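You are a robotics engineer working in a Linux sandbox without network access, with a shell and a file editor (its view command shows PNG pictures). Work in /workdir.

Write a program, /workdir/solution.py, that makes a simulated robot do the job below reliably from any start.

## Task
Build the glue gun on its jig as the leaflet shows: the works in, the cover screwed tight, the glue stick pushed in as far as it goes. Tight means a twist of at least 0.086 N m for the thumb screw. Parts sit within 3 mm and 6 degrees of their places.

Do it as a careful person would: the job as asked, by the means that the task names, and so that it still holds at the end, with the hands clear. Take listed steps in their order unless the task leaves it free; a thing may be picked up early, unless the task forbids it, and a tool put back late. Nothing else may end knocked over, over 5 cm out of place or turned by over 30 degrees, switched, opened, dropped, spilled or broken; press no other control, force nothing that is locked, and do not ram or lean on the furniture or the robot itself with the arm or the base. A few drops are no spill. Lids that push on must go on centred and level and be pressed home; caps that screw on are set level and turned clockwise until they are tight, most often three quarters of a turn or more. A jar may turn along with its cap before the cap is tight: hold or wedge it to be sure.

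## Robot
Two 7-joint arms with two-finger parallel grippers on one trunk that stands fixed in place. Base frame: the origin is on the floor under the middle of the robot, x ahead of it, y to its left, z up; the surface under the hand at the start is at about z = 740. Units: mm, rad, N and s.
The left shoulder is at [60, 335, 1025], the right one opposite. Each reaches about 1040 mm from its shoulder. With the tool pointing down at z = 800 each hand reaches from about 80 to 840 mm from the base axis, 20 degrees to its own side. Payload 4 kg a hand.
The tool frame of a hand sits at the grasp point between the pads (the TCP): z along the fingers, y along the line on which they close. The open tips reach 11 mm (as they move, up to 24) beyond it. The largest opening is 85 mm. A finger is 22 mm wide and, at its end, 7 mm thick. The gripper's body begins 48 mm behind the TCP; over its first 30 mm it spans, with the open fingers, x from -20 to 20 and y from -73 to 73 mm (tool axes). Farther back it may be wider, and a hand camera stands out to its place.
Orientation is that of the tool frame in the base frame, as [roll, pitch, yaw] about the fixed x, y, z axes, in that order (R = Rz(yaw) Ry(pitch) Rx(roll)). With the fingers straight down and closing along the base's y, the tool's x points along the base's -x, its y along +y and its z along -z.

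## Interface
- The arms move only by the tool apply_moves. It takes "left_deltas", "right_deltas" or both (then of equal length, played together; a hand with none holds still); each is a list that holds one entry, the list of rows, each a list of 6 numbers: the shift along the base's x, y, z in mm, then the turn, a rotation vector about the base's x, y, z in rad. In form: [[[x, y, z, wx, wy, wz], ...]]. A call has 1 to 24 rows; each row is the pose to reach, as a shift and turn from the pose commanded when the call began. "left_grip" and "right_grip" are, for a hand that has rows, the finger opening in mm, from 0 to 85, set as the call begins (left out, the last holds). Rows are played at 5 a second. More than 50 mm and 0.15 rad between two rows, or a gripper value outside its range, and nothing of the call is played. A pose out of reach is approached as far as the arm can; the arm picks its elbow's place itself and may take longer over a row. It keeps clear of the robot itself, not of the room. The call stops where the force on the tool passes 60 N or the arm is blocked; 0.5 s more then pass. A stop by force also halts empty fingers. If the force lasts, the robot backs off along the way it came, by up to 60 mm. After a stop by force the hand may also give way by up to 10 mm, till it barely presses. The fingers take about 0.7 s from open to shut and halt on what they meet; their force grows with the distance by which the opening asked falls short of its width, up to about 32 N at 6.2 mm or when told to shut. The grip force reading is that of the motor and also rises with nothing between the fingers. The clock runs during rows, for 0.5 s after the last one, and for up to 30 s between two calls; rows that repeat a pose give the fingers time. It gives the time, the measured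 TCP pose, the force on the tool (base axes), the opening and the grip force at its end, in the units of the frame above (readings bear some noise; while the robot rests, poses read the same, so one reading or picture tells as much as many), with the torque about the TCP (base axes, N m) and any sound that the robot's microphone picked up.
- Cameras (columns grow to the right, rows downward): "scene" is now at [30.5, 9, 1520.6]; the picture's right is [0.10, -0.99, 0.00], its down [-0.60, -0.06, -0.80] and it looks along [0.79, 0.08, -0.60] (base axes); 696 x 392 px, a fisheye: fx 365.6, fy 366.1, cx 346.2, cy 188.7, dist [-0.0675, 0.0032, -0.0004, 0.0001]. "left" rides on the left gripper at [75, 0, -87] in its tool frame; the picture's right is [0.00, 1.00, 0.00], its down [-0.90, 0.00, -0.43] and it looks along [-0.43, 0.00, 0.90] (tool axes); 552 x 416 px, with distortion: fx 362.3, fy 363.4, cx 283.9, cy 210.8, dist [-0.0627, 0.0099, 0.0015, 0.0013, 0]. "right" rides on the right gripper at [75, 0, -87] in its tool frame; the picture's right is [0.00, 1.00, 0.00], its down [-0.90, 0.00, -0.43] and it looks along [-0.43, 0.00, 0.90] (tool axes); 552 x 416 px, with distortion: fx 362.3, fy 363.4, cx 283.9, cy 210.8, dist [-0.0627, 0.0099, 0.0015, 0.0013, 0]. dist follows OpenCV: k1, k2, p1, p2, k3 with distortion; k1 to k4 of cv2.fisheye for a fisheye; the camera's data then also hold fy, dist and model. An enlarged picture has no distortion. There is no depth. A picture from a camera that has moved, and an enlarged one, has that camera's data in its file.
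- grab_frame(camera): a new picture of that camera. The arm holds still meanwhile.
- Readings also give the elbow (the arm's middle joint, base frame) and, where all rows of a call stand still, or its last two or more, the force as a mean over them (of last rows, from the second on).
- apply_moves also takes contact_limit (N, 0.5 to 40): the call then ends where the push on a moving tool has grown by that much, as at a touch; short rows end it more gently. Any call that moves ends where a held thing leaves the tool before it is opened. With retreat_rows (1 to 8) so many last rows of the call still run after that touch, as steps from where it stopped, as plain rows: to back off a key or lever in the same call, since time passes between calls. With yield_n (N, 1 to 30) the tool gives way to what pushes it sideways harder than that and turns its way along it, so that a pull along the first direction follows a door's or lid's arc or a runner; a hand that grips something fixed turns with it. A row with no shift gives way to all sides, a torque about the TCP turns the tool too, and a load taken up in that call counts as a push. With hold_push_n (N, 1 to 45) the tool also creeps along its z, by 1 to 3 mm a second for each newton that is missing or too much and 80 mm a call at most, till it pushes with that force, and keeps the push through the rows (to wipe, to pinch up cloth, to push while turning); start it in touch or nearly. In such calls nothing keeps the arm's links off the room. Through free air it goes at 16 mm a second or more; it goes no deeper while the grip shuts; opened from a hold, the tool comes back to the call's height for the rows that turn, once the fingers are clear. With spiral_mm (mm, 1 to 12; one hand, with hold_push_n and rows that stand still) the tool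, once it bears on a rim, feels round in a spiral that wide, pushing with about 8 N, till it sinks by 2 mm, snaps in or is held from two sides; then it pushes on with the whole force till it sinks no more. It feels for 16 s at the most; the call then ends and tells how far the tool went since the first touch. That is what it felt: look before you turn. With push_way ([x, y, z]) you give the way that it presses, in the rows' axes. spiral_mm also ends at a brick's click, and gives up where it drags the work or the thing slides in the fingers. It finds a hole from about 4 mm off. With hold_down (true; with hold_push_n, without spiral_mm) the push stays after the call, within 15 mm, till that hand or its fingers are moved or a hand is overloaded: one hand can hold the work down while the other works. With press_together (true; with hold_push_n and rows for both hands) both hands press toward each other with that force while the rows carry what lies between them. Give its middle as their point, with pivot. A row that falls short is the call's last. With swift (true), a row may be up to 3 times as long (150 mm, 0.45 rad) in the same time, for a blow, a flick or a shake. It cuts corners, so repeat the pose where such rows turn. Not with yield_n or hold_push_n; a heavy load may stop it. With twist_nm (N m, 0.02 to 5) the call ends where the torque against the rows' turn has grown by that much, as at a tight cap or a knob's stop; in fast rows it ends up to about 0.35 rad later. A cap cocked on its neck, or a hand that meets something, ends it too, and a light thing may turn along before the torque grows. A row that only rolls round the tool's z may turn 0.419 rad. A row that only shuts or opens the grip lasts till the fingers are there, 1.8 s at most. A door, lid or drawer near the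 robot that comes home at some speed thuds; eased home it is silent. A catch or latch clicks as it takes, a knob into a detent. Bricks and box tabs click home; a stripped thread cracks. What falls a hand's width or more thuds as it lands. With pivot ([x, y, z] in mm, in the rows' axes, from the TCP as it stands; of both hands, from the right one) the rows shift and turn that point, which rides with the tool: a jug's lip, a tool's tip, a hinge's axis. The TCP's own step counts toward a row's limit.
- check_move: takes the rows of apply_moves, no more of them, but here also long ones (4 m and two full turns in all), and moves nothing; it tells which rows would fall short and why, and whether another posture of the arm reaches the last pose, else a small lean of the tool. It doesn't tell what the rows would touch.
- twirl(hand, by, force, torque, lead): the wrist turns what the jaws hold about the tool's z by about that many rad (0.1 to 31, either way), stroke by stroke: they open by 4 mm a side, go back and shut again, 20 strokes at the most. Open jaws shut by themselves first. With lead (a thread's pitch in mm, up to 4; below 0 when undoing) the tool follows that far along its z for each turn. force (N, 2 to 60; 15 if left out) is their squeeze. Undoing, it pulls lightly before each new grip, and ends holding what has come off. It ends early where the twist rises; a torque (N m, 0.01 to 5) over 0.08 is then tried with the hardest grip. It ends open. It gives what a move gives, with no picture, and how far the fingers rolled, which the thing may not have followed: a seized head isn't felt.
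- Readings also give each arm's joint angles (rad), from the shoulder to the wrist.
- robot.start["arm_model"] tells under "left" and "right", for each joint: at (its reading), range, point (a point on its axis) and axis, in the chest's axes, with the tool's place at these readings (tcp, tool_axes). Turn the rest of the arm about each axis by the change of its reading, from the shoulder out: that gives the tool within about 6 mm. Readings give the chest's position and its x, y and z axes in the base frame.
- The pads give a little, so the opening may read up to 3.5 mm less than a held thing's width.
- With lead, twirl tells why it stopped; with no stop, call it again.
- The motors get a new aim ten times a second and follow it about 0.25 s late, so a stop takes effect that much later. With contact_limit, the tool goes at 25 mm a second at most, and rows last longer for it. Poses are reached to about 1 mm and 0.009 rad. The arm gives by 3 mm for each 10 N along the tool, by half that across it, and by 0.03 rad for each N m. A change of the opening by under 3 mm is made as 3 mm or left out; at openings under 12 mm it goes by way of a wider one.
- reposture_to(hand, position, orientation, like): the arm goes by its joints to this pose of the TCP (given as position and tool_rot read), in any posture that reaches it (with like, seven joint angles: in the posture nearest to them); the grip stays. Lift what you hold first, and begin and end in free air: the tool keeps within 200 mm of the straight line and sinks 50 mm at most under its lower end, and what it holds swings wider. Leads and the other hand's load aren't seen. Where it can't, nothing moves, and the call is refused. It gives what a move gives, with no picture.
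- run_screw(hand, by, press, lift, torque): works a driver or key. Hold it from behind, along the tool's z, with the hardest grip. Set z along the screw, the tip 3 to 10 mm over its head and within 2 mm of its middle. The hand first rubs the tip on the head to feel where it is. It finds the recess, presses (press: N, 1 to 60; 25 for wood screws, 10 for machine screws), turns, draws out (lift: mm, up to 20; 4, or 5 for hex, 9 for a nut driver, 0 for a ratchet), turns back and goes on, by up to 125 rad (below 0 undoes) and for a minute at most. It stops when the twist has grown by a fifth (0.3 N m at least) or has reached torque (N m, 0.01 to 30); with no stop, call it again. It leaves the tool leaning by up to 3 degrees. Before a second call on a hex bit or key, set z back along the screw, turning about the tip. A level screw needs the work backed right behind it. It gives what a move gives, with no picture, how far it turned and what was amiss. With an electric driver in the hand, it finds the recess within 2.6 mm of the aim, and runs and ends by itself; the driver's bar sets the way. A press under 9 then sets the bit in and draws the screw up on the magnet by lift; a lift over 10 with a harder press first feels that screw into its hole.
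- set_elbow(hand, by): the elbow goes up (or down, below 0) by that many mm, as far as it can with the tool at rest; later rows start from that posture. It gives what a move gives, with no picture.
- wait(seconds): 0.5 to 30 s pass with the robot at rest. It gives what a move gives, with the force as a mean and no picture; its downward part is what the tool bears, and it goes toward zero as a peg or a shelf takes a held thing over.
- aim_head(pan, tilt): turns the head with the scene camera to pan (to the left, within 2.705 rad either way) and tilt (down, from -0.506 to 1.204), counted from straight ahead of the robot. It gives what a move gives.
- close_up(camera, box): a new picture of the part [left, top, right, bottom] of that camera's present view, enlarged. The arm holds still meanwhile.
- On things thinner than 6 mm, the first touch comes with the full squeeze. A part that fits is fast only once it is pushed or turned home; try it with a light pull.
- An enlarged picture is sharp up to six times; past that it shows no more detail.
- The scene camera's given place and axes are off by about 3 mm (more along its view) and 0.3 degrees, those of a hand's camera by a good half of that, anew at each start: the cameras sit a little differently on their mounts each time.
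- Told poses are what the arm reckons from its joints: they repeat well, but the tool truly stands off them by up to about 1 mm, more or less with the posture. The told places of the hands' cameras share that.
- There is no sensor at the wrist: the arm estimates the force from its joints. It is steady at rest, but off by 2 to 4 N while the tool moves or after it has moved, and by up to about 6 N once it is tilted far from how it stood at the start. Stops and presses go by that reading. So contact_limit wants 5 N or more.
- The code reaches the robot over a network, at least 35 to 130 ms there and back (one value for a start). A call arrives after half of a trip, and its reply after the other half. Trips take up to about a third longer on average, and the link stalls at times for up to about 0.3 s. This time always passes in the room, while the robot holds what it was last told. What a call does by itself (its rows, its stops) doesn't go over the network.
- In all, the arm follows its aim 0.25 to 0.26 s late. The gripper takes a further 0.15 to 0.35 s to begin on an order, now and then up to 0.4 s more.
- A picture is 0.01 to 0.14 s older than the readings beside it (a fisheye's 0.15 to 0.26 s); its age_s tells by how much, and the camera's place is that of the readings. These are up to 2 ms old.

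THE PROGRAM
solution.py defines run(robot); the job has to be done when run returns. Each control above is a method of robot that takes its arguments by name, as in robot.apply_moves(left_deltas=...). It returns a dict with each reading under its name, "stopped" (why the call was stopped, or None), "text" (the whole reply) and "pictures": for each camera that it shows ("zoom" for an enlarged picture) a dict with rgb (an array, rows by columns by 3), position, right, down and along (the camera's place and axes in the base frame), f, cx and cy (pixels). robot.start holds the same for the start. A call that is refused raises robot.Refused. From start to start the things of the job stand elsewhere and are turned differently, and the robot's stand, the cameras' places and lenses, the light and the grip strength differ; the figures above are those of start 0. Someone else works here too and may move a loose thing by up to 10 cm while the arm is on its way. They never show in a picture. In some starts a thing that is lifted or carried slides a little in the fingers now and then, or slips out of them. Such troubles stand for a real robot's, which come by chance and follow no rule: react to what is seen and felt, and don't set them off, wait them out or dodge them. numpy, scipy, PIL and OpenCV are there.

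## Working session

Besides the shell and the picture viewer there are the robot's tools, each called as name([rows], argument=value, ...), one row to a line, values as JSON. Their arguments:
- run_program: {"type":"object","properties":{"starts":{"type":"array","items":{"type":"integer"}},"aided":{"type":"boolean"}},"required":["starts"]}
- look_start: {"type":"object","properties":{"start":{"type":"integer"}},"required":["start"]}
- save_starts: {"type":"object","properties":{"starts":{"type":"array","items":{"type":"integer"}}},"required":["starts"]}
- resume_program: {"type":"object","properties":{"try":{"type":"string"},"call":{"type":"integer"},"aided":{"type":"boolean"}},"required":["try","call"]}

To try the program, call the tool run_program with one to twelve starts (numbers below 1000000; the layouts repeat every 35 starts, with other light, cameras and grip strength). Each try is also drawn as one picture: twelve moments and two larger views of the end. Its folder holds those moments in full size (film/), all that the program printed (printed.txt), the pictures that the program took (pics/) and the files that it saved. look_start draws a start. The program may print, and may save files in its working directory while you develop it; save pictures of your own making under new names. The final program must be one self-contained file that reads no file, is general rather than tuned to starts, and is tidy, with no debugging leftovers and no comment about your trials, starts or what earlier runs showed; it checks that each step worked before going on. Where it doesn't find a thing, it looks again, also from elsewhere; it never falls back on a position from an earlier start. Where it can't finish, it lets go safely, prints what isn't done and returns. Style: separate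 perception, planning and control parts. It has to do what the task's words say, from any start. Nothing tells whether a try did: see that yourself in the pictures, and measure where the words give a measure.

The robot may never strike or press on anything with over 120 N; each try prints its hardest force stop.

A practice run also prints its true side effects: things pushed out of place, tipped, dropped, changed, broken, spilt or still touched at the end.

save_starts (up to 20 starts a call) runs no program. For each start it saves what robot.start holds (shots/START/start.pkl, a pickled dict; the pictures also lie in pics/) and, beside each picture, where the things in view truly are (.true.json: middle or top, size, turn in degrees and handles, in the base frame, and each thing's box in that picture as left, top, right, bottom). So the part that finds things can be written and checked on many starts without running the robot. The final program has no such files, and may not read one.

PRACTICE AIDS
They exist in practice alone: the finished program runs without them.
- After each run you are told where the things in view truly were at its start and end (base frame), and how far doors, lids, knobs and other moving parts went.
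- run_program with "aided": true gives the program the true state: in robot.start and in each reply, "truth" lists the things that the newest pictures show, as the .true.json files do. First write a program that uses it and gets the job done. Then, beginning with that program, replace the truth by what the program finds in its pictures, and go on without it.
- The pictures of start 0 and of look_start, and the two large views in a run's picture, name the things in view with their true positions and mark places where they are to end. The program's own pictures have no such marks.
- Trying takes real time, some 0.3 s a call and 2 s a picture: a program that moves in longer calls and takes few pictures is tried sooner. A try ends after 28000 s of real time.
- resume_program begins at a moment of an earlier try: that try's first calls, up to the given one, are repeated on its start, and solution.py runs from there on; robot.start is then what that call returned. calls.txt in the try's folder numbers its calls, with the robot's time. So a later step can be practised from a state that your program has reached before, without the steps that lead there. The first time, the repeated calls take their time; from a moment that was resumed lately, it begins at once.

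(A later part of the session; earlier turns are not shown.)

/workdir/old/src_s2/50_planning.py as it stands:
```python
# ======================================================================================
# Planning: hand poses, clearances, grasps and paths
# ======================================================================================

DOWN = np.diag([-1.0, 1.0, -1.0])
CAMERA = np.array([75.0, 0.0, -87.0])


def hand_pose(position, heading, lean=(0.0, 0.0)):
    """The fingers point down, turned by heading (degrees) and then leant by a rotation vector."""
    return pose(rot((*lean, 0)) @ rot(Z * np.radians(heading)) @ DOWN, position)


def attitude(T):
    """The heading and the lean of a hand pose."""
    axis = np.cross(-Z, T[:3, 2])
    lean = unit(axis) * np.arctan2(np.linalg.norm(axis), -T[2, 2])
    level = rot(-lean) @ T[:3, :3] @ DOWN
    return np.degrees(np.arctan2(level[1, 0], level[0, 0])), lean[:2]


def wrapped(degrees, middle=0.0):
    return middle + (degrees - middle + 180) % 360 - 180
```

```bash
cd /workdir && cat src/50_planning.py src/60_control.py
```

```text
# ======================================================================================
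# Planning: postures, clearances, grasps, transfers and routes
# ======================================================================================

DOWN = np.diag([-1.0, 1.0, -1.0])
CAMERA = np.array([75.0, 0.0, -87.0])
SIGNS = {"left": 1, "right": -1}
UPPER_ARM, FOREARM, WRIST, LONGEST = 420.8, 314.4, 309.5, 722.0
CRUISE = 812.0


def hand_pose(position, heading, lean=(0.0, 0.0)):
    """The fingers point down, turned by heading (degrees) and then leant by a rotation vector."""
    return pose(rot((*lean, 0)) @ rot(Z * np.radians(heading)) @ DOWN, position)


def attitude(T):
    """The heading and the lean of a hand pose."""
    lean = rot_vector(tipped(-Z, T[:3, 2])[:3, :3])
    level = rot(-lean) @ T[:3, :3] @ DOWN
    return np.degrees(np.arctan2(level[1, 0], level[0, 0])), lean[:2]


def arm_line(side, poses):
    """The vectors from the shoulder to the wrist."""
    return poses[..., :3, 3] - WRIST * poses[..., :3, 2] - (60, 330 * SIGNS[side], 1025)


def posture(side, poses):
    """The arm's stretch and the wrist's roll, bend and twist (degrees) at hand poses."""
    line = arm_line(side, poses)
    stretch, ahead = np.linalg.norm(line, axis=-1, keepdims=True), unit(line)
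    up = unit(Z - ahead * ahead[..., 2:])
    swivel = np.radians(25)
    aside = np.cos(swivel) * up + np.sin(swivel) * SIGNS[side] * np.cross(up, ahead)
    along = (UPPER_ARM ** 2 - FOREARM ** 2 + stretch ** 2) / (2 * stretch)
    forearm = unit(line - along * ahead - np.sqrt(np.maximum(UPPER_ARM ** 2 - along ** 2, 1)) * aside)
    x, y, z = np.einsum("...ij,...i->j...", poses[..., :3, :3], forearm)
    hinges = unit(np.cross(aside, ahead)) * unit(np.cross(forearm, poses[..., :3, 2]))
    angles = np.arctan2(y, x), np.arccos(z.clip(-1, 1)), np.arccos(hinges.sum(-1).clip(-1, 1))
    return stretch[..., 0], *np.degrees(angles)


def strain(side, poses):
    """What it costs the arm to hold the hand poses: infinite beyond its range."""
    stretch, roll, bend, twist = posture(side, poses)
    cost = 0.0
    for value, easy, limit in ((stretch, 690, LONGEST), (-stretch, -380, -280), (abs(roll), 135, 163),
                               (bend, 95, 108), (-bend, -40, -25), (twist, 85, 115)):
        share = np.maximum(value - easy, 0) / (limit - easy)
        cost = cost + np.where(share > 1, np.inf, 3 * share ** 2)
    return cost


def skin(boxes, spacing, length):
    """Points on the front of boxes and on the foremost length of their sides."""
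    points = []
    for xs, ys, zs in boxes:
        zs = max(zs[0], zs[1] - length), zs[1]
        ticks = [np.linspace(a, b, int(np.ceil((b - a) / spacing)) + 1) for a, b in (xs, ys, zs)]
        x, y, z = np.meshgrid(*ticks)
        outer = np.isin(x, xs) | (z == zs[1]) | (np.isin(y, ys) & (z == zs[0]))
        points.append(np.c_[x[outer], y[outer], z[outer]])
    return np.vstack(points)


@lru_cache(maxsize=None)
def hand_skin(width, opening):
    """Points on the finger tips, and on the rest of the hand."""
    boxes = finger_boxes(width, opening)
    return (np.vstack([skin(boxes[:2], 2.8, 14), skin(boxes[2:6], 4.0, 8)]),
            np.vstack([skin(boxes[6:], 14, 14), skin(BODY_BOXES[:3], 24, 48),
                       skin(BODY_BOXES[3:], 55, 110)]))


class Ground:
    """What the hands must keep clear of: reliefs with several safety margins, and the leaflet."""

    def __init__(self, bodies, leaflet):
        self.sheet = None if leaflet is None else leaflet @ turn(Y, LEAFLET_LEAN) @ shift(-4)
        self.reliefs = [Relief(bodies, margin) for margin in (0.3, 1.5, 4.0, 8.0)]

    def leeway(self, points):
        """How far the last axis of points stays in front of the leaflet."""
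        if self.sheet is None:
            return np.full(points.shape[:-2], np.inf)
        return ((self.sheet[:3, 3] - points) @ self.sheet[:3, 0]).min(-1)

    def headroom(self, points):
        """How far the last axis of points stays above the height for travel."""
        return (points[..., 2] - np.maximum(CRUISE, self.reliefs[-1].under(points) + 8)).min(-1)

    def cramp(self, poses, width, opening):
        """What it costs that the hand comes near things: infinite where it would touch them."""
        cost = np.zeros(len(poses))
        for outline, prices in zip(hand_skin(width, opening),
                                   ((np.inf, 5.0, 0.8, 0.2), (np.inf, np.inf, 6.0, 2.0))):
            for first in range(0, len(poses), 1000):
                points = apply_all(poses[first:first + 1000], outline)
                cells, part = Relief.cells(points), cost[first:first + 1000]
                for relief, price in zip(self.reliefs, prices):
                    part[(points[..., 2] < relief.heights.take(cells)).any(1)] += price
                leeway = self.leeway(points)
                part += np.where(leeway < 6, np.inf, np.interp(leeway, (6, 22), (4, 0)))
        return cost


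def backed(poses, distance):
    """Hand poses drawn back as steeply as can be without moving across the pads."""
    pads = poses[..., :3, 1]
    result = poses.copy()
    result[..., :3, 3] += distance * unit(Z - pads * pads[..., 2:])
    return result


Grasps = namedtuple("Grasps", "poses widths costs")


@lru_cache(maxsize=None)
def grasps_of(kind):
    """The hand poses, in a part's frame, that hold it; those on a small patch cost more."""
    poses, widths, costs = [], [], []
    ticks = np.array(list(itertools.product(np.linspace(-1, 1, 13), [0], np.linspace(-1, 1, 13))))
    for grip, angle in itertools.product(kind.grips, range(0, 360, 5)):
        frame = grip.frame @ turn(Y, angle)
        patch = apply(turn(Y, -angle), ticks * (grip.patch[0], 0, grip.patch[1]))
        body = apply(inverse(frame), kind.shape.points)
        wide = body[abs(body[:, 1]) > grip.width / 2 + 0.5]
        for bite, aside in itertools.product((3, 4.5, 6, 8, 11, 14), (0, 3.5, -3.5, 7, -7, 10, -10)):
            tip = patch[:, 2].min() + bite
            held = patch[(patch[:, 2] <= tip) & (abs(patch[:, 0] - aside) <= 11)]
            if len(held) < 12 or tip - held[:, 2].min() < 2.5 or tip - body[:, 2].min() > 55:
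                continue
            if ((wide[:, 2] < tip + 0.8) & (abs(wide[:, 0] - aside) < 11.8)).any():
                continue
            spread = np.linalg.norm(held.std(0))
            inset = min(tip - held[:, 2].mean(), 11 - abs(held[:, 0].mean() - aside))
            for flip in (0, 180):
                poses.append(frame @ shift(aside, 0, tip - tip_depth(grip.width)) @ turn(Z, flip))
                widths.append(grip.width)
                costs.append((3 / spread) ** 2 + (2.5 / inset) ** 2 + abs(aside) / 14)
    poses = np.array(poses)
    fingerprint = (kind.symmetries[:, None] @ poses * np.log(np.arange(2, 18)).reshape(4, 4))
    distinct = np.unique(fingerprint.sum((2, 3)).min(0).round(5), return_index=True)[1]
    return Grasps(poses[distinct], np.array(widths)[distinct], np.array(costs)[distinct])


def opening_for(width, tight):
    """How wide the fingers open around a part."""
    return max(width + (3.5 if tight else 7), 12.5)


def holding_costs(kind, stations, ground, tight, shunned):
    """The cost, by arm, symmetry and grasp, of holding a part at all of the stations."""
    grasps = grasps_of(kind)
    total = np.zeros((len(SIGNS), len(kind.symmetries), len(grasps.poses)), np.float32)
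    for T in stations:
        poses = (T @ kind.symmetries)[:, None] @ grasps.poses
        tilt = np.degrees(np.arccos(np.clip(-poses[..., 2, 2], -1, 1)))
        slant = np.degrees(np.arcsin(np.clip(abs(poses[..., 2, 1]), 0, 1)))
        total += np.where((tilt < 57) & (slant < 46),
                          (tilt / (22 if tight else 40)) ** 2 + (slant / 18) ** 2, np.inf)
        for side, costs in zip(SIGNS, total):
            left = np.isfinite(costs)
            costs[left] += strain(side, shift(z=20) @ poses[left])
            for failed in shunned[side]:
                costs[(abs(poses - failed) < np.c_[np.full((4, 3), 0.3), [25] * 4]).all((2, 3))] += 12
        for width in np.unique(grasps.widths):
            left = np.isfinite(total).any(0) & (grasps.widths == width)
            opening = opening_for(width, tight)
            total[:, left] += ground.cramp(poses[left], width, opening)
            left &= np.isfinite(total).any(0) & (slant > 8)
            total[:, left] += ground.cramp(backed(poses[left], 8), width, opening) / 2
    return total


# A place is a list of poses that a held part must reach, and the thing that they are tied to.
Place = namedtuple("Place", "poses anchor")
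# The part lies at start; the hand holds it by grasp (in its frame) and takes it to end.
Transfer = namedtuple("Transfer", "side width opening grasp start end anchor final cost")


def plan_transfer(kind, T, goal, stages, ground, busy_side, shunned, tight=False):
    """The first move on the best way to a goal, which may lead over stages for a new grip."""
    grasps, detour = grasps_of(kind), 9.0
    take = holding_costs(kind, [T], ground, tight, shunned)
    first = take.min(1) + grasps.costs + np.array([[1.0 * (side != busy_side)] for side in SIGNS])
    places, tables, onward = [goal], [holding_costs(kind, goal.poses, ground, True, shunned)], [0.0]
    if (first + tables[0].min(1)).min() > 1.6 * detour:
        places += stages
        tables += [holding_costs(kind, stage.poses, ground, False, shunned) for stage in stages]
        held = np.array([table.min(1) for table in tables])
        steps = np.array([(held + grasps.costs + row).min((1, 2)) for row in held]) + detour
        onward = np.r_[0, np.full(len(stages), np.inf)]
        for _ in range(4):
            onward = np.minimum(onward, (steps + onward).min(1))
    totals = np.array([first + table.min(1) + rest for table, rest in zip(tables, onward)])
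    if not np.isfinite(totals.min()):
        return None if tight else plan_transfer(kind, T, goal, stages, ground, busy_side, shunned, True)
    end, arm, g = np.unravel_index(totals.argmin(), totals.shape)
    return Transfer(list(SIGNS)[arm], grasps.widths[g], opening_for(grasps.widths[g], tight), grasps.poses[g],
                    T @ kind.symmetries[take[arm, :, g].argmin()],
                    places[end].poses[0] @ kind.symmetries[tables[end][arm, :, g].argmin()],
                    places[end].anchor, end == 0, totals.min())


def free_spot(world, part):
    """A bare spot of the table that both hands reach."""
    spots = np.array(list(itertools.product((350, 390, 430), range(-200, 201, 50), [TABLE])))
    taken = np.vstack([apply(T, shape.points) for shape, T in world.bodies(part)])
    room = np.linalg.norm(spots[:, None, :2] - taken[:, :2], axis=2).min(1)
    aside = np.linalg.norm(spots[:, :2] - (430, 0), axis=1)
    return spots[np.argmax(np.minimum(room, 60 + part.shape.reach) - 0.2 * aside)]


def stages_for(world, part):
    """Places at which a part can be set down and gripped anew."""
    kind, spot, poses = part.kind, free_spot(world, part), []
    for rest, yaw in itertools.product(kind.rests, range(0, 360, 45)):
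        T = shift(*spot) @ turn(Z, yaw) @ rest @ shift(*-kind.shape.centre)
        T = kind.resting(T, TABLE)
        if kind.shape.base(T) < TABLE + 3 and all(gap(kind.nearest(T, P), P)[1] > 5 for P in poses):
            poses.append(T)
    stages = [Place([T], None) for T in poses]
    if kind.name == "screw":
        board = world["right board"]
        holes = [board.pose @ shift(x, y, RACK_TOP + 4.5) for x, y in RACK_HOLES]
        stages += [Place([T], board) for T in holes if not world.near(T[:3, 3] + 8 * Z, 12, board)]
    return stages


def plan_press(point, ground, busy_side):
    """The arm and the hand pose with which the shut finger tips reach a point from above."""
    pads = pad_shape(0).corners
    options = []
    for side in SIGNS:
        poses = []
        for heading, tilt in itertools.product(range(0, 360, 10), (0, 12, -12, 24, -24)):
            T = hand_pose((0, 0, 0), heading) @ turn(Y, tilt)
            tips = apply(T, pads)
            poses.append(moved(T, point - tips[tips[:, 2] < tips[:, 2].min() + 0.01].mean(0)))
        poses = np.array(poses)
        cost = strain(side, poses) + ground.cramp(poses, 0, 0) + 40 * (1 + poses[:, 2, 2])
        options.append((cost.min() + 2 * (side != busy_side), side, poses[cost.argmin()]))
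    return min(options, key=lambda option: option[0])[1:]


def plan_shove(start, end, ground, busy_side):
    """The arm and the hand pose with which the side of the shut fingers goes from start to end."""
    way, options = unit(end - start), []
    for side, ahead, tilt in itertools.product(SIGNS, (1, -1), range(-30, 31, 5)):
        T = hand_pose((0, 0, 0), np.degrees(np.arctan2(*(-ahead * way)[1::-1]))) @ turn(Y, tilt)
        T = moved(T, start - apply(T, (11 * ahead, 0, tip_depth(0) - 5)))
        poses = np.array(line(T, moved(T, end - start), 8))
        cost = (strain(side, poses) + ground.cramp(poses, 0, 0)).max() + (tilt / 12) ** 2
        options.append((cost + 2 * (side != busy_side), side, T))
    return min(options, key=lambda option: option[0])[1:]


# The hand turns a screw about its upright axis through sweep degrees, beginning at the pose first.
Strokes = namedtuple("Strokes", "side first sweep tilt")


def plan_strokes(point, ground, busy_side):
    """The best way to turn the head of the screw that sits in the cover at a point."""
    pads, step, best, most = pad_shape(16).corners, 5, None, 0.0
    for side, tilt in itertools.product(SIGNS, (0, 10, -10, 19, -19, 28, -28, 36, -36)):
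        T = hand_pose((0, 0, 0), 0) @ turn(Y, tilt)
        T = moved(T, -apply(T, (-4 * np.sign(tilt), 0, tip_depth(16) - 5)))
        T = moved(T, Z * (2 - apply(T, pads)[:, 2].min()))
        poses = np.array([shift(*point) @ turn(Z, -angle) @ T for angle in range(0, 360, step)])
        cost = np.tile(strain(side, poses) + np.where(ground.cramp(poses, 16, 25) < 12, 0, np.inf), 2)
        for count in range(7, 36):
            worst = sliding_window_view(cost, count).max(1)
            sweep = step * (count - 1)
            merit = (sweep / (sweep + 90) * (1 if tilt else 1.5)
                     / (1 + worst.min() / 8 + abs(tilt) / 100 + 0.1 * (side != busy_side)))
            if merit > most:
                best, most = Strokes(side, poses[worst.argmin() % len(poses)], sweep, tilt), merit
    return best


def plan_view(side, start, point, distance, eyes, ground):
    """A hand pose near start that shows the point from another side than the earlier eyes do."""
    outward = np.cross(unit(arm_line(side, hand_pose(point, 0)) * (1, 1, 0)), Z)[:2]
    poses = []
    for heading, lean, angle in itertools.product(range(0, 360, 15), np.radians([-15, 0, 15, 30]),
                                                  np.radians([18, 28, 38])):
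        T = hand_pose((0, 0, 0), heading, lean * outward)
        sight = CAMERA + distance * np.array([-np.sin(angle), 0, np.cos(angle)])
        poses.append(moved(T, point - apply(T, sight)))
    poses = np.array(poses)
    rays = unit(poses[:, :3, :3] @ CAMERA + poses[:, :3, 3] - point)
    points = apply_all(poses, np.vstack(hand_skin(85, 85)))
    cost = strain(side, poses) + ((np.degrees(np.arccos(rays[:, 2])) - 30) / 12) ** 2
    cost += abs(posture(side, poses)[1] - posture(side, start)[1]) / 90 + 8 * (1 + poses[:, 2, 2])
    for eye in eyes:
        apart = np.degrees(np.arccos(np.clip(rays @ unit(eye - point), -1, 1)))
        cost += (np.maximum(42 - apart, 0) / 10) ** 2
    cost[(ground.headroom(points) < -6) | (ground.leeway(points) < 20)] = np.inf
    return poses[cost.argmin()], cost.min()


def line(start, goal, step):
    """Evenly spaced poses on the straight way to the goal."""
    way = difference(goal, start)
    count = int(np.ceil(max(np.linalg.norm(way[:3]) / step, np.linalg.norm(way[3:]) / 0.135, 0.1)))
    return [nudged(start, way * (i + 1) / count) for i in range(count)]


def swing(side, roll, start, goal):
    """Poses from start to goal, turning whichever way keeps the wrist's roll in its range."""
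    ends = [np.r_[T[:3, 3], np.hstack(attitude(T))] for T in (start, goal)]
    options = []
    for extra in (0, 360, -360):
        change = ends[1] - ends[0]
        change[3] = wrapped(change[3]) + extra
        angle = abs(np.radians(change[3])) + np.linalg.norm(change[4:])
        count = int(np.ceil(max(np.linalg.norm(change[:3]) / 42, angle / 0.13, 0.1)))
        states = ends[0] + change * np.linspace(0, 1, count + 1)[:, None]
        poses = np.array([hand_pose(s[:3], s[3], s[4:]) for s in states])
        rolls = np.unwrap(np.r_[roll, posture(side, poses)[1]], period=360)
        options.append((max(abs(rolls[-1]), 180) + 0.1 * abs(change[3]), poses))
    return min(options, key=lambda option: option[0])[1]


def plan_route(side, roll, start, goal, outline, ground):
    """Poses that lead up, across and down; outline has points of the hand and of its load."""
    def cleared(T):
        T = moved(T, Z * max(0, -ground.headroom(apply(T, outline))))
        T = moved(T, -X * max(0, 15 - ground.leeway(apply(T, outline))))
        reach = arm_line(side, T)
        return moved(T, -unit(reach * (1, 1, 0)) * max(0, np.linalg.norm(reach) - LONGEST))

    corners = [start, *map(cleared, swing(side, roll, cleared(start), cleared(goal))), goal]
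    return [T for A, B in zip(corners, corners[1:]) if max(gap(A, B)) > 1e-3
            for T in line(A, B, 48)] + [goal]
# ======================================================================================
# Control: the cameras and the arms
# ======================================================================================


class Camera:
    def __init__(self, robot, name):
        self.robot, self.name = robot, name
        self.lens = robot.start["pictures"][name]
        self.size = np.array(self.lens["rgb"].shape[1::-1])
        self.correction, self.gain = np.eye(4), np.ones(3)

    def pixel_of(self, point, T):
        """Where a point lies in the plain picture when the camera stands at T, and its scale."""
        lens, local = self.lens, apply(inverse(T), point)
        ray = local[:2] / max(local[2], 1.0)
        radius = np.linalg.norm(ray) + 1e-9
        if lens["model"] == "fisheye":
            angle = np.arctan(radius)
            ray *= angle / radius * np.polyval([*lens["dist"][::-1], 1], angle ** 2)
        else:
            ray *= np.polyval([*lens["dist"][1::-1], 1], min(radius, 1) ** 2)
        place = ray * (lens["f"], lens["fy"]) + (lens["cx"], lens["cy"])
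        return place, lens["f"] / np.linalg.norm(local)

    def close_up(self, centre, radius, T, aspect):
        place, scale = self.pixel_of(centre, T)
        half = np.minimum(max(34, radius * scale) * np.array([aspect, 1]), self.size / 2 - 1)
        place = np.clip(place, half, self.size - 1 - half)
        frame = [int(value) for value in np.r_[place - half, place + half].round()]
        return self.robot.close_up(camera=self.name, box=frame)["pictures"]["zoom"]


class Head(Camera):
    def __init__(self, robot):
        super().__init__(robot, "scene")
        robot.aim_head(pan=0.0, tilt=0.85)
        self.pose = camera_pose(robot.grab_frame(camera="scene")["pictures"]["scene"])
        spot = np.array([400, 0, TABLE])
        self.gain = white_balance(self.look(spot, 400), spot, (50, 300))

    def look(self, centre, radius):
        return View(self.close_up(centre, radius, self.pose, 1.0), self.correction, self.gain)


class Arm(Camera):
    """An arm with its gripper and camera. aim is the pose that the robot was last told."""

    def __init__(self, robot, side):
        super().__init__(robot, side)
        self.side = side
        self.read(robot.start)
        self.aim, self.samples = self.pose, 6
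        self.mount = inverse(self.pose) @ camera_pose(self.lens)
        self.home = hand_pose((380, 430 * SIGNS[side], 1040), 65 * SIGNS[side])
        self.load = np.zeros((0, 3))
        self.height_errors = [0.5]

    def read(self, reply):
        turned = Rotation.from_euler("xyz", reply[self.side + "_tool_rot"]).as_matrix()
        self.pose = pose(turned, reply[self.side + "_position"])
        self.width = reply[self.side + "_width"]
        self.force = np.array(reply[self.side + "_wrist_force"])
        self.roll = -SIGNS[self.side] * np.degrees(reply[self.side + "_joint angles"][6])
        return reply["stopped"]

    def play(self, rows, grip=None, **options):
        options[self.side + "_deltas"] = [np.asarray(rows, float).tolist()]
        if grip is not None:
            options[self.side + "_grip"] = float(min(grip, 85))
        return self.read(self.robot.apply_moves(**options))

    def follow(self, poses, grip=None, free=False, **options):
        """Pass through the poses; returns why the robot stopped short, if it did."""
        for first in range(0, len(poses), 22):
            part, before = poses[first:first + 22], self.aim
            stopped = self.play([difference(T, before) for T in part], grip, **options)
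            self.aim = part[-1]
            distance, angle = gap(self.pose, self.aim)
            if stopped and "row's line" in stopped:
                passed = [T for A, B in zip([before, *part], part) for T in line(A, B, 0.1)]
                self.aim = min(passed, key=lambda T: np.hypot(*gap(T, self.pose)))
                self.samples = min(self.samples, 4)
            elif stopped or max(distance, 2 * angle) > (4 if free else 10):
                self.aim, self.samples = self.pose, 1
            elif free and part[-1] is poses[-1]:
                self.samples = min(self.samples + 1, 12)
                self.aim = nudged(self.aim, difference(self.pose, self.aim) / self.samples)
            if stopped:
                return stopped
        return None

    def move(self, goal, step=20.0, **options):
        """Go straight to the goal."""
        return self.follow(line(self.aim, goal, step) + [goal], **options)

    def touch(self, goal, force, step=3.0):
        """Go straight towards the goal until something pushes back; returns whether it did."""
        return bool(self.follow(line(self.aim, goal, step), contact_limit=force))

    def travel(self, goal, ground, grip=None):
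        """Go to the goal over everything on the table; returns whether the hand got there."""
        for _ in range(2):
            outline = np.vstack([*hand_skin(0, 85), self.load])
            route = plan_route(self.side, self.roll, self.aim, goal, outline, ground)
            if self.follow(route, grip, free=True):
                return False
            distance, angle = gap(self.pose, goal)
            if distance < 4 and angle < 2:
                return True
        return False

    def jaws(self, width):
        self.play([np.zeros(6)], width)
        return self.width

    def look(self, centre, radius):
        picture = self.close_up(centre, radius, self.pose @ self.mount, self.size[0] / self.size[1])
        view = View(picture, self.pose @ self.correction @ inverse(self.pose), self.gain)
        view.blockers = [(finger_shape(round(self.width)), self.pose, 0.5)]
        return view

    def calibrate(self):
        """Learn the camera's colour cast and its true place; returns how well that went."""
        spot = np.r_[self.pose[:2, 3], TABLE]
        self.gain = self.gain * white_balance(self.look(spot, 80), spot, (50, 50))
        self.correction, views, widths = np.eye(4), [], []
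        for width in (44, 22):
            widths.append(self.jaws(width))
            view = self.look(apply(self.pose, 12 * Z), width / 2 + 8)
            view.pose, view.blockers = inverse(self.pose) @ view.pose, []
            views.append(view)
        self.correction, share = mount_error(widths, views)
        return share
```

```bash
cd /workdir && sed -n 1,290p src/70_job.py
```

```text
# ======================================================================================
# The job: looking
# ======================================================================================


class Stuck(Exception):
    """A step that cannot be done."""


class Bench:
    """The robot at its table: brings arms out and home, and looks for things."""

    def __init__(self, robot):
        self.robot, self.world = robot, World()
        self.arms = {side: Arm(robot, side) for side in SIGNS}
        self.arm, self.head = self.arms["left"], None

    def ground(self, *left_out):
        return Ground(self.world.bodies(*left_out), self.world["leaflet"].pose)

    def park(self, *arms):
        for arm in arms:
            if gap(arm.pose, arm.home)[0] > 10:
                arm.travel(arm.home, self.ground())

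    def use(self, side):
        """The arm of a side, with the other one out of its way."""
        self.arm = self.arms[side]
        self.park(*(arm for arm in self.arms.values() if arm is not self.arm))
        return self.arm

    def prepare(self):
        """Calibrate the cameras and find everything."""
        self.park(*self.arms.values())
        for arm in self.arms.values():
            for aside in (0, 120, 240):
                if aside:
                    arm.travel(moved(arm.home, -aside * SIGNS[arm.side] * Y), self.ground())
                if arm.calibrate() > 0.55:
                    break
            self.park(arm)
        self.head, housing = Head(self.robot), self.world["housing"]
        self.find_large_things()
        rough = housing.pose
        housing.pose = refine(housing.kind, rough, self.views_of(housing.centre, 230, 115), 13, 1.5, 0.3)
        housing.pose = moved(levelled(housing.pose), Z * (JIG_TOP - housing.pose[2, 3]))
        housing.placed = True
        self.head.correction = shift(*apply(housing.pose, housing.shape.centre) - apply(rough, housing.shape.centre))
        for thing in self.world.known(housing):
            thing.pose = self.head.correction @ thing.pose
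        self.world["jig"].pose = housing.pose
        self.survey(False)

    def find_large_things(self):
        world = self.world
        things = [world[name] for name in ("housing", "cover", "right board", "left board", "leaflet")]
        for thing in things:
            thing.pose = thing.pose if thing.placed else None
        world.clutter = []
        for middle, radius in (((620, 0), 560), ((680, 150), 420), ((680, -150), 420)):
            wide = self.head.look(np.r_[middle, JIG_TOP], radius)
            find_fixtures(world, wide, self.head.look)
            world.clutter = world.clutter or find_clutter(world, wide)
            if all(thing.pose is not None for thing in things):
                return
        missing = [thing.name for thing in things if thing.pose is None]
        if missing != ["cover"]:
            raise Stuck("found no " + ", no ".join(missing))

    def survey(self, large_too=True):
        """Find all loose things anew with the head camera."""
        world = self.world
        self.park(*self.arms.values())
        missing = [t for t in world.things.values() if not t.placed and t.name not in (*FIXTURES, "cover")]
        for part in missing:
            part.pose = None
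        if large_too:
            self.find_large_things()
        middle = apply(world["jig"].pose, JIG_MIDDLE)
        for x in (-40, -290, 150):
            if missing:
                views = [self.head.look(middle + (x, y, 0), 160) for y in range(-450, 451, 150)]
                missing = find_parts(world, missing, views)

    def scan(self, part):
        """Search the table for a part with the hand cameras."""
        middle = apply(self.world["jig"].pose, JIG_MIDDLE)
        for y, x in itertools.product((0, 180, 360, -180, -360), (50, -130)):
            if not find_parts(self.world, [part], self.views_of(middle + (x, y, 0), 290, 150, 1)):
                return

    def views_of(self, point, distance, radius, count=2):
        """Pictures of a point that one hand takes from different sides."""
        ground = self.ground()
        costs = {side: plan_view(side, arm.aim, point, distance, [], ground)[1] + 2 * (arm is not self.arm)
                 for side, arm in self.arms.items()}
        arm, views, eyes = self.use(min(costs, key=costs.get)), [], []
        for _ in range(count + 2):
            goal, cost = plan_view(arm.side, arm.aim, point, distance, eyes, ground)
            if len(views) < count and np.isfinite(cost):
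                eyes.append(apply(goal, CAMERA))
                arm.travel(goal, ground, 85)
                view = arm.look(point, radius)
                view.pose = moved(view.pose, Z * np.median(arm.height_errors))
                views += [view] * bool(view.off_centre(point) < 0.3)
        if not views:
            raise Stuck("no hand can look at the place")
        return views

    def inspect(self, part):
        """Measure a part and what lies around it from near by; returns whether it is there."""
        world, spot, rise = self.world, part.centre, None
        if part.name == "stick" and world.uppermost.overlaps(part.shape, part.pose):
            spot = apply(world["housing"].pose, (85, 0, BORE))
        views = self.views_of(spot, *((230, 115) if part.shape.reach > 60 else (180, 55)))
        anchor = world["jig"] if part.name == "cover" else world.uppermost
        if anchor in world.near(spot, 40):
            rise = remeasure_anchor(world, anchor, spot, views)
        T = measure_part(world, part, views)
        if T is None:
            return False
        part.pose, part.sure = T, True
        flat = lying_flat(world, part) if rise is None else None
        if flat is not None:
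            part.pose, rise = flat, apply(flat, part.shape.centre)[2] - part.centre[2]
        if rise is not None:
            self.arm.height_errors.append(np.median(self.arm.height_errors) + rise)
        remeasure_around(world, part, views)
        return True

    def locate(self, part):
        """Measure a part where it was last seen, or else search for it."""
        for attempt in range(6):
            if part.pose is None:
                self.survey()
            if part.pose is None:
                self.scan(part)
            if part.pose is None:
                part.misses = []
            elif self.inspect(part):
                part.misses = []
                return
            else:
                part.misses += [part.centre] * bool(attempt)
                part.pose = None
        raise Stuck(f"the {part.name} is nowhere to be seen")


# ======================================================================================
# The job: handling
# ======================================================================================

HOVER = 30.0


class Handler:
    """Picks parts up, puts them in or down, and works on them."""

    def __init__(self, bench):
        self.bench, self.world = bench, bench.world
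        self.part = self.in_hand = self.width = None

    @property
    def arm(self):
        return self.bench.arm

    def straddle(self, part, transfer):
        """Bring the open fingers round a part; returns its pose in the hand if that worked."""
        arm, shape = self.bench.use(transfer.side), part.shape
        T, others = transfer.start, self.world.blockers(part, part.centre)
        above = moved(backed(T @ transfer.grasp, 12), 23 * Z)
        if not arm.travel(above, self.bench.ground(), transfer.opening):
            return None
        view = arm.look(apply(T @ transfer.grasp, 15 * Z), min(25 + shape.reach, 90))
        T = fit(shape, T, [view], (1, 1, 0.3, 0.01, 0.01, 1 / shape.reach), NEAR_REACHES, others)
        part.quality = evidence(shape, T, [view], others), gap(T, transfer.start)
        if evidence(shape, T, [view], others)[0] < 0.3:
            return None
        hand = T @ transfer.grasp
        arm.follow(line(arm.aim, backed(hand, 12), 5) + line(backed(hand, 12), hand, 3),
                   contact_limit=9)
        x, _, z = apply(inverse(hand), arm.pose[:3, 3])
        if np.hypot(x, z) < 2.5:
            return shift(-x, 0, -z) @ inverse(transfer.grasp)
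        self.withdraw()
        return None

    def withdraw(self):
        arm = self.arm
        arm.follow(line(arm.aim, backed(arm.aim, 12), 4)
                   + line(backed(arm.aim, 12), moved(backed(arm.aim, 12), 25 * Z), 9))

    def pick(self, part, transfer):
        """Grip a part and lift it; returns whether it came along."""
        in_hand = self.straddle(part, transfer)
        if in_hand is not None:
            if abs(self.arm.jaws(0) - transfer.width) < 1.5:
                self.part, self.width = part, transfer.width
                self.note_grip(in_hand)
                self.arm.move(moved(self.arm.aim, 25 * Z), 8)
                if self.holds():
                    return True
            self.release(transfer.opening)
        part.sure = False
        return False

    def note_grip(self, in_hand):
        self.in_hand, self.arm.load = in_hand, apply(in_hand, self.part.shape.corners)

    def holds(self):
        """Whether the part is still between the fingers; if so, its pose is brought up to date."""
        there = abs(self.arm.width - self.width) < 3
        if there:
            self.part.pose = self.arm.pose @ self.in_hand
        return there

    def release(self, opening):
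        self.arm.jaws(opening)
        self.part, self.arm.load = None, np.zeros((0, 3))
        self.withdraw()

    def hand_for(self, T):
        """The hand pose that brings the held part to T."""
        return T @ inverse(self.in_hand)

    def carry(self, T):
        """Take the held part to T; returns whether it got there."""
        return self.arm.travel(self.hand_for(T), self.bench.ground(self.part)) and self.holds()

    def sight(self, anchor, goal, doubt):
        """Hover over a goal, and measure the held part and its anchor in the same picture.

        Returns the goal as corrected, or None if the part cannot be brought there.
        """
        arm, part = self.arm, self.part
        if not self.carry(moved(goal, HOVER * Z)):
            return None
        point = apply(self.hand_for(goal), 15 * Z) + 0.6 * HOVER * Z
        view = arm.look(point, min(30 + part.shape.reach, 90))
        part.pose = measure_held(part, arm.pose, view, doubt)
        self.note_grip(inverse(arm.pose) @ part.pose)
        if anchor:
            tie = inverse(anchor.pose) @ goal
            remeasure_anchor(self.world, anchor, point, [view])
            goal = anchor.pose @ tie
        hand = self.hand_for(goal)[None]
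        cramp = self.bench.ground(part).cramp(moved(hand, Z), self.width, self.width + 1)
        reached = np.isfinite(cramp + strain(arm.side, moved(hand, 20 * Z) @ shift(z=8))).all()
        return goal if reached else None

    def lower(self, T, beyond):
        """Lower the held part until it touches or is beyond T; returns how far above T it is."""
        arm, hand = self.arm, self.hand_for(T)
        arm.touch(pose(arm.aim[:3, :3], np.r_[arm.aim[:2, 3], hand[2, 3] - beyond]), 9)
        return arm.pose[2, 3] - hand[2, 3]

    def wiggle(self, size, degrees, pivot):
        """Feel around with the part barely pressed down, so that it can drop in."""
        arm = self.arm
        base = moved(arm.aim, Z * (arm.pose[2, 3] - arm.aim[2, 3] - 0.5))
        offsets = [shift(*pivot) @ turn(Z, degrees * k) @ shift(*-pivot) for k in (0, 0.5, -0.5, 1, -1)]
        offsets += [shift(*point) for point in circle((0, 0, 0), Z, 2 * size, 8)] + [np.eye(4)]
        arm.follow([offset @ base for offset in offsets for _ in range(2)])

    def put(self, transfer):
        """Put the held part where the transfer ends, feeling for the way in."""
        arm, part, anchor, goal = self.arm, self.part, transfer.anchor, transfer.end
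        enough = {"screw": 7.3, "cover": 1.3}.get(part.kind.name, 2.2)
        for attempt in range(3):
            goal = self.sight(anchor, goal, attempt > 0)
            if goal is None:
                break
            arm.move(moved(self.hand_for(goal), (HOVER - 4) * Z))
            height = self.lower(goal, 2 if anchor else 0.5)
            for size in (1.0, 1.6):
                if anchor and height > enough and self.holds():
                    pivot = apply(goal, (*BOSSES[0], 0) if part.name == "cover" else (0, 0, 0))
                    self.wiggle(size, size * min(2.5, 100 / part.shape.reach), pivot)
                    height = self.lower(goal, 2)
            if not self.holds():
                break
            if height <= enough or not anchor or attempt == 2 and height < 8:
                return self.release(opening_for(self.width, True))
            arm.move(moved(arm.aim, 12 * Z), 6)
        self.lay_down()

    def feed(self, transfer):
        """Thread the held stick into the rear of the gun, feeling for the opening."""
```

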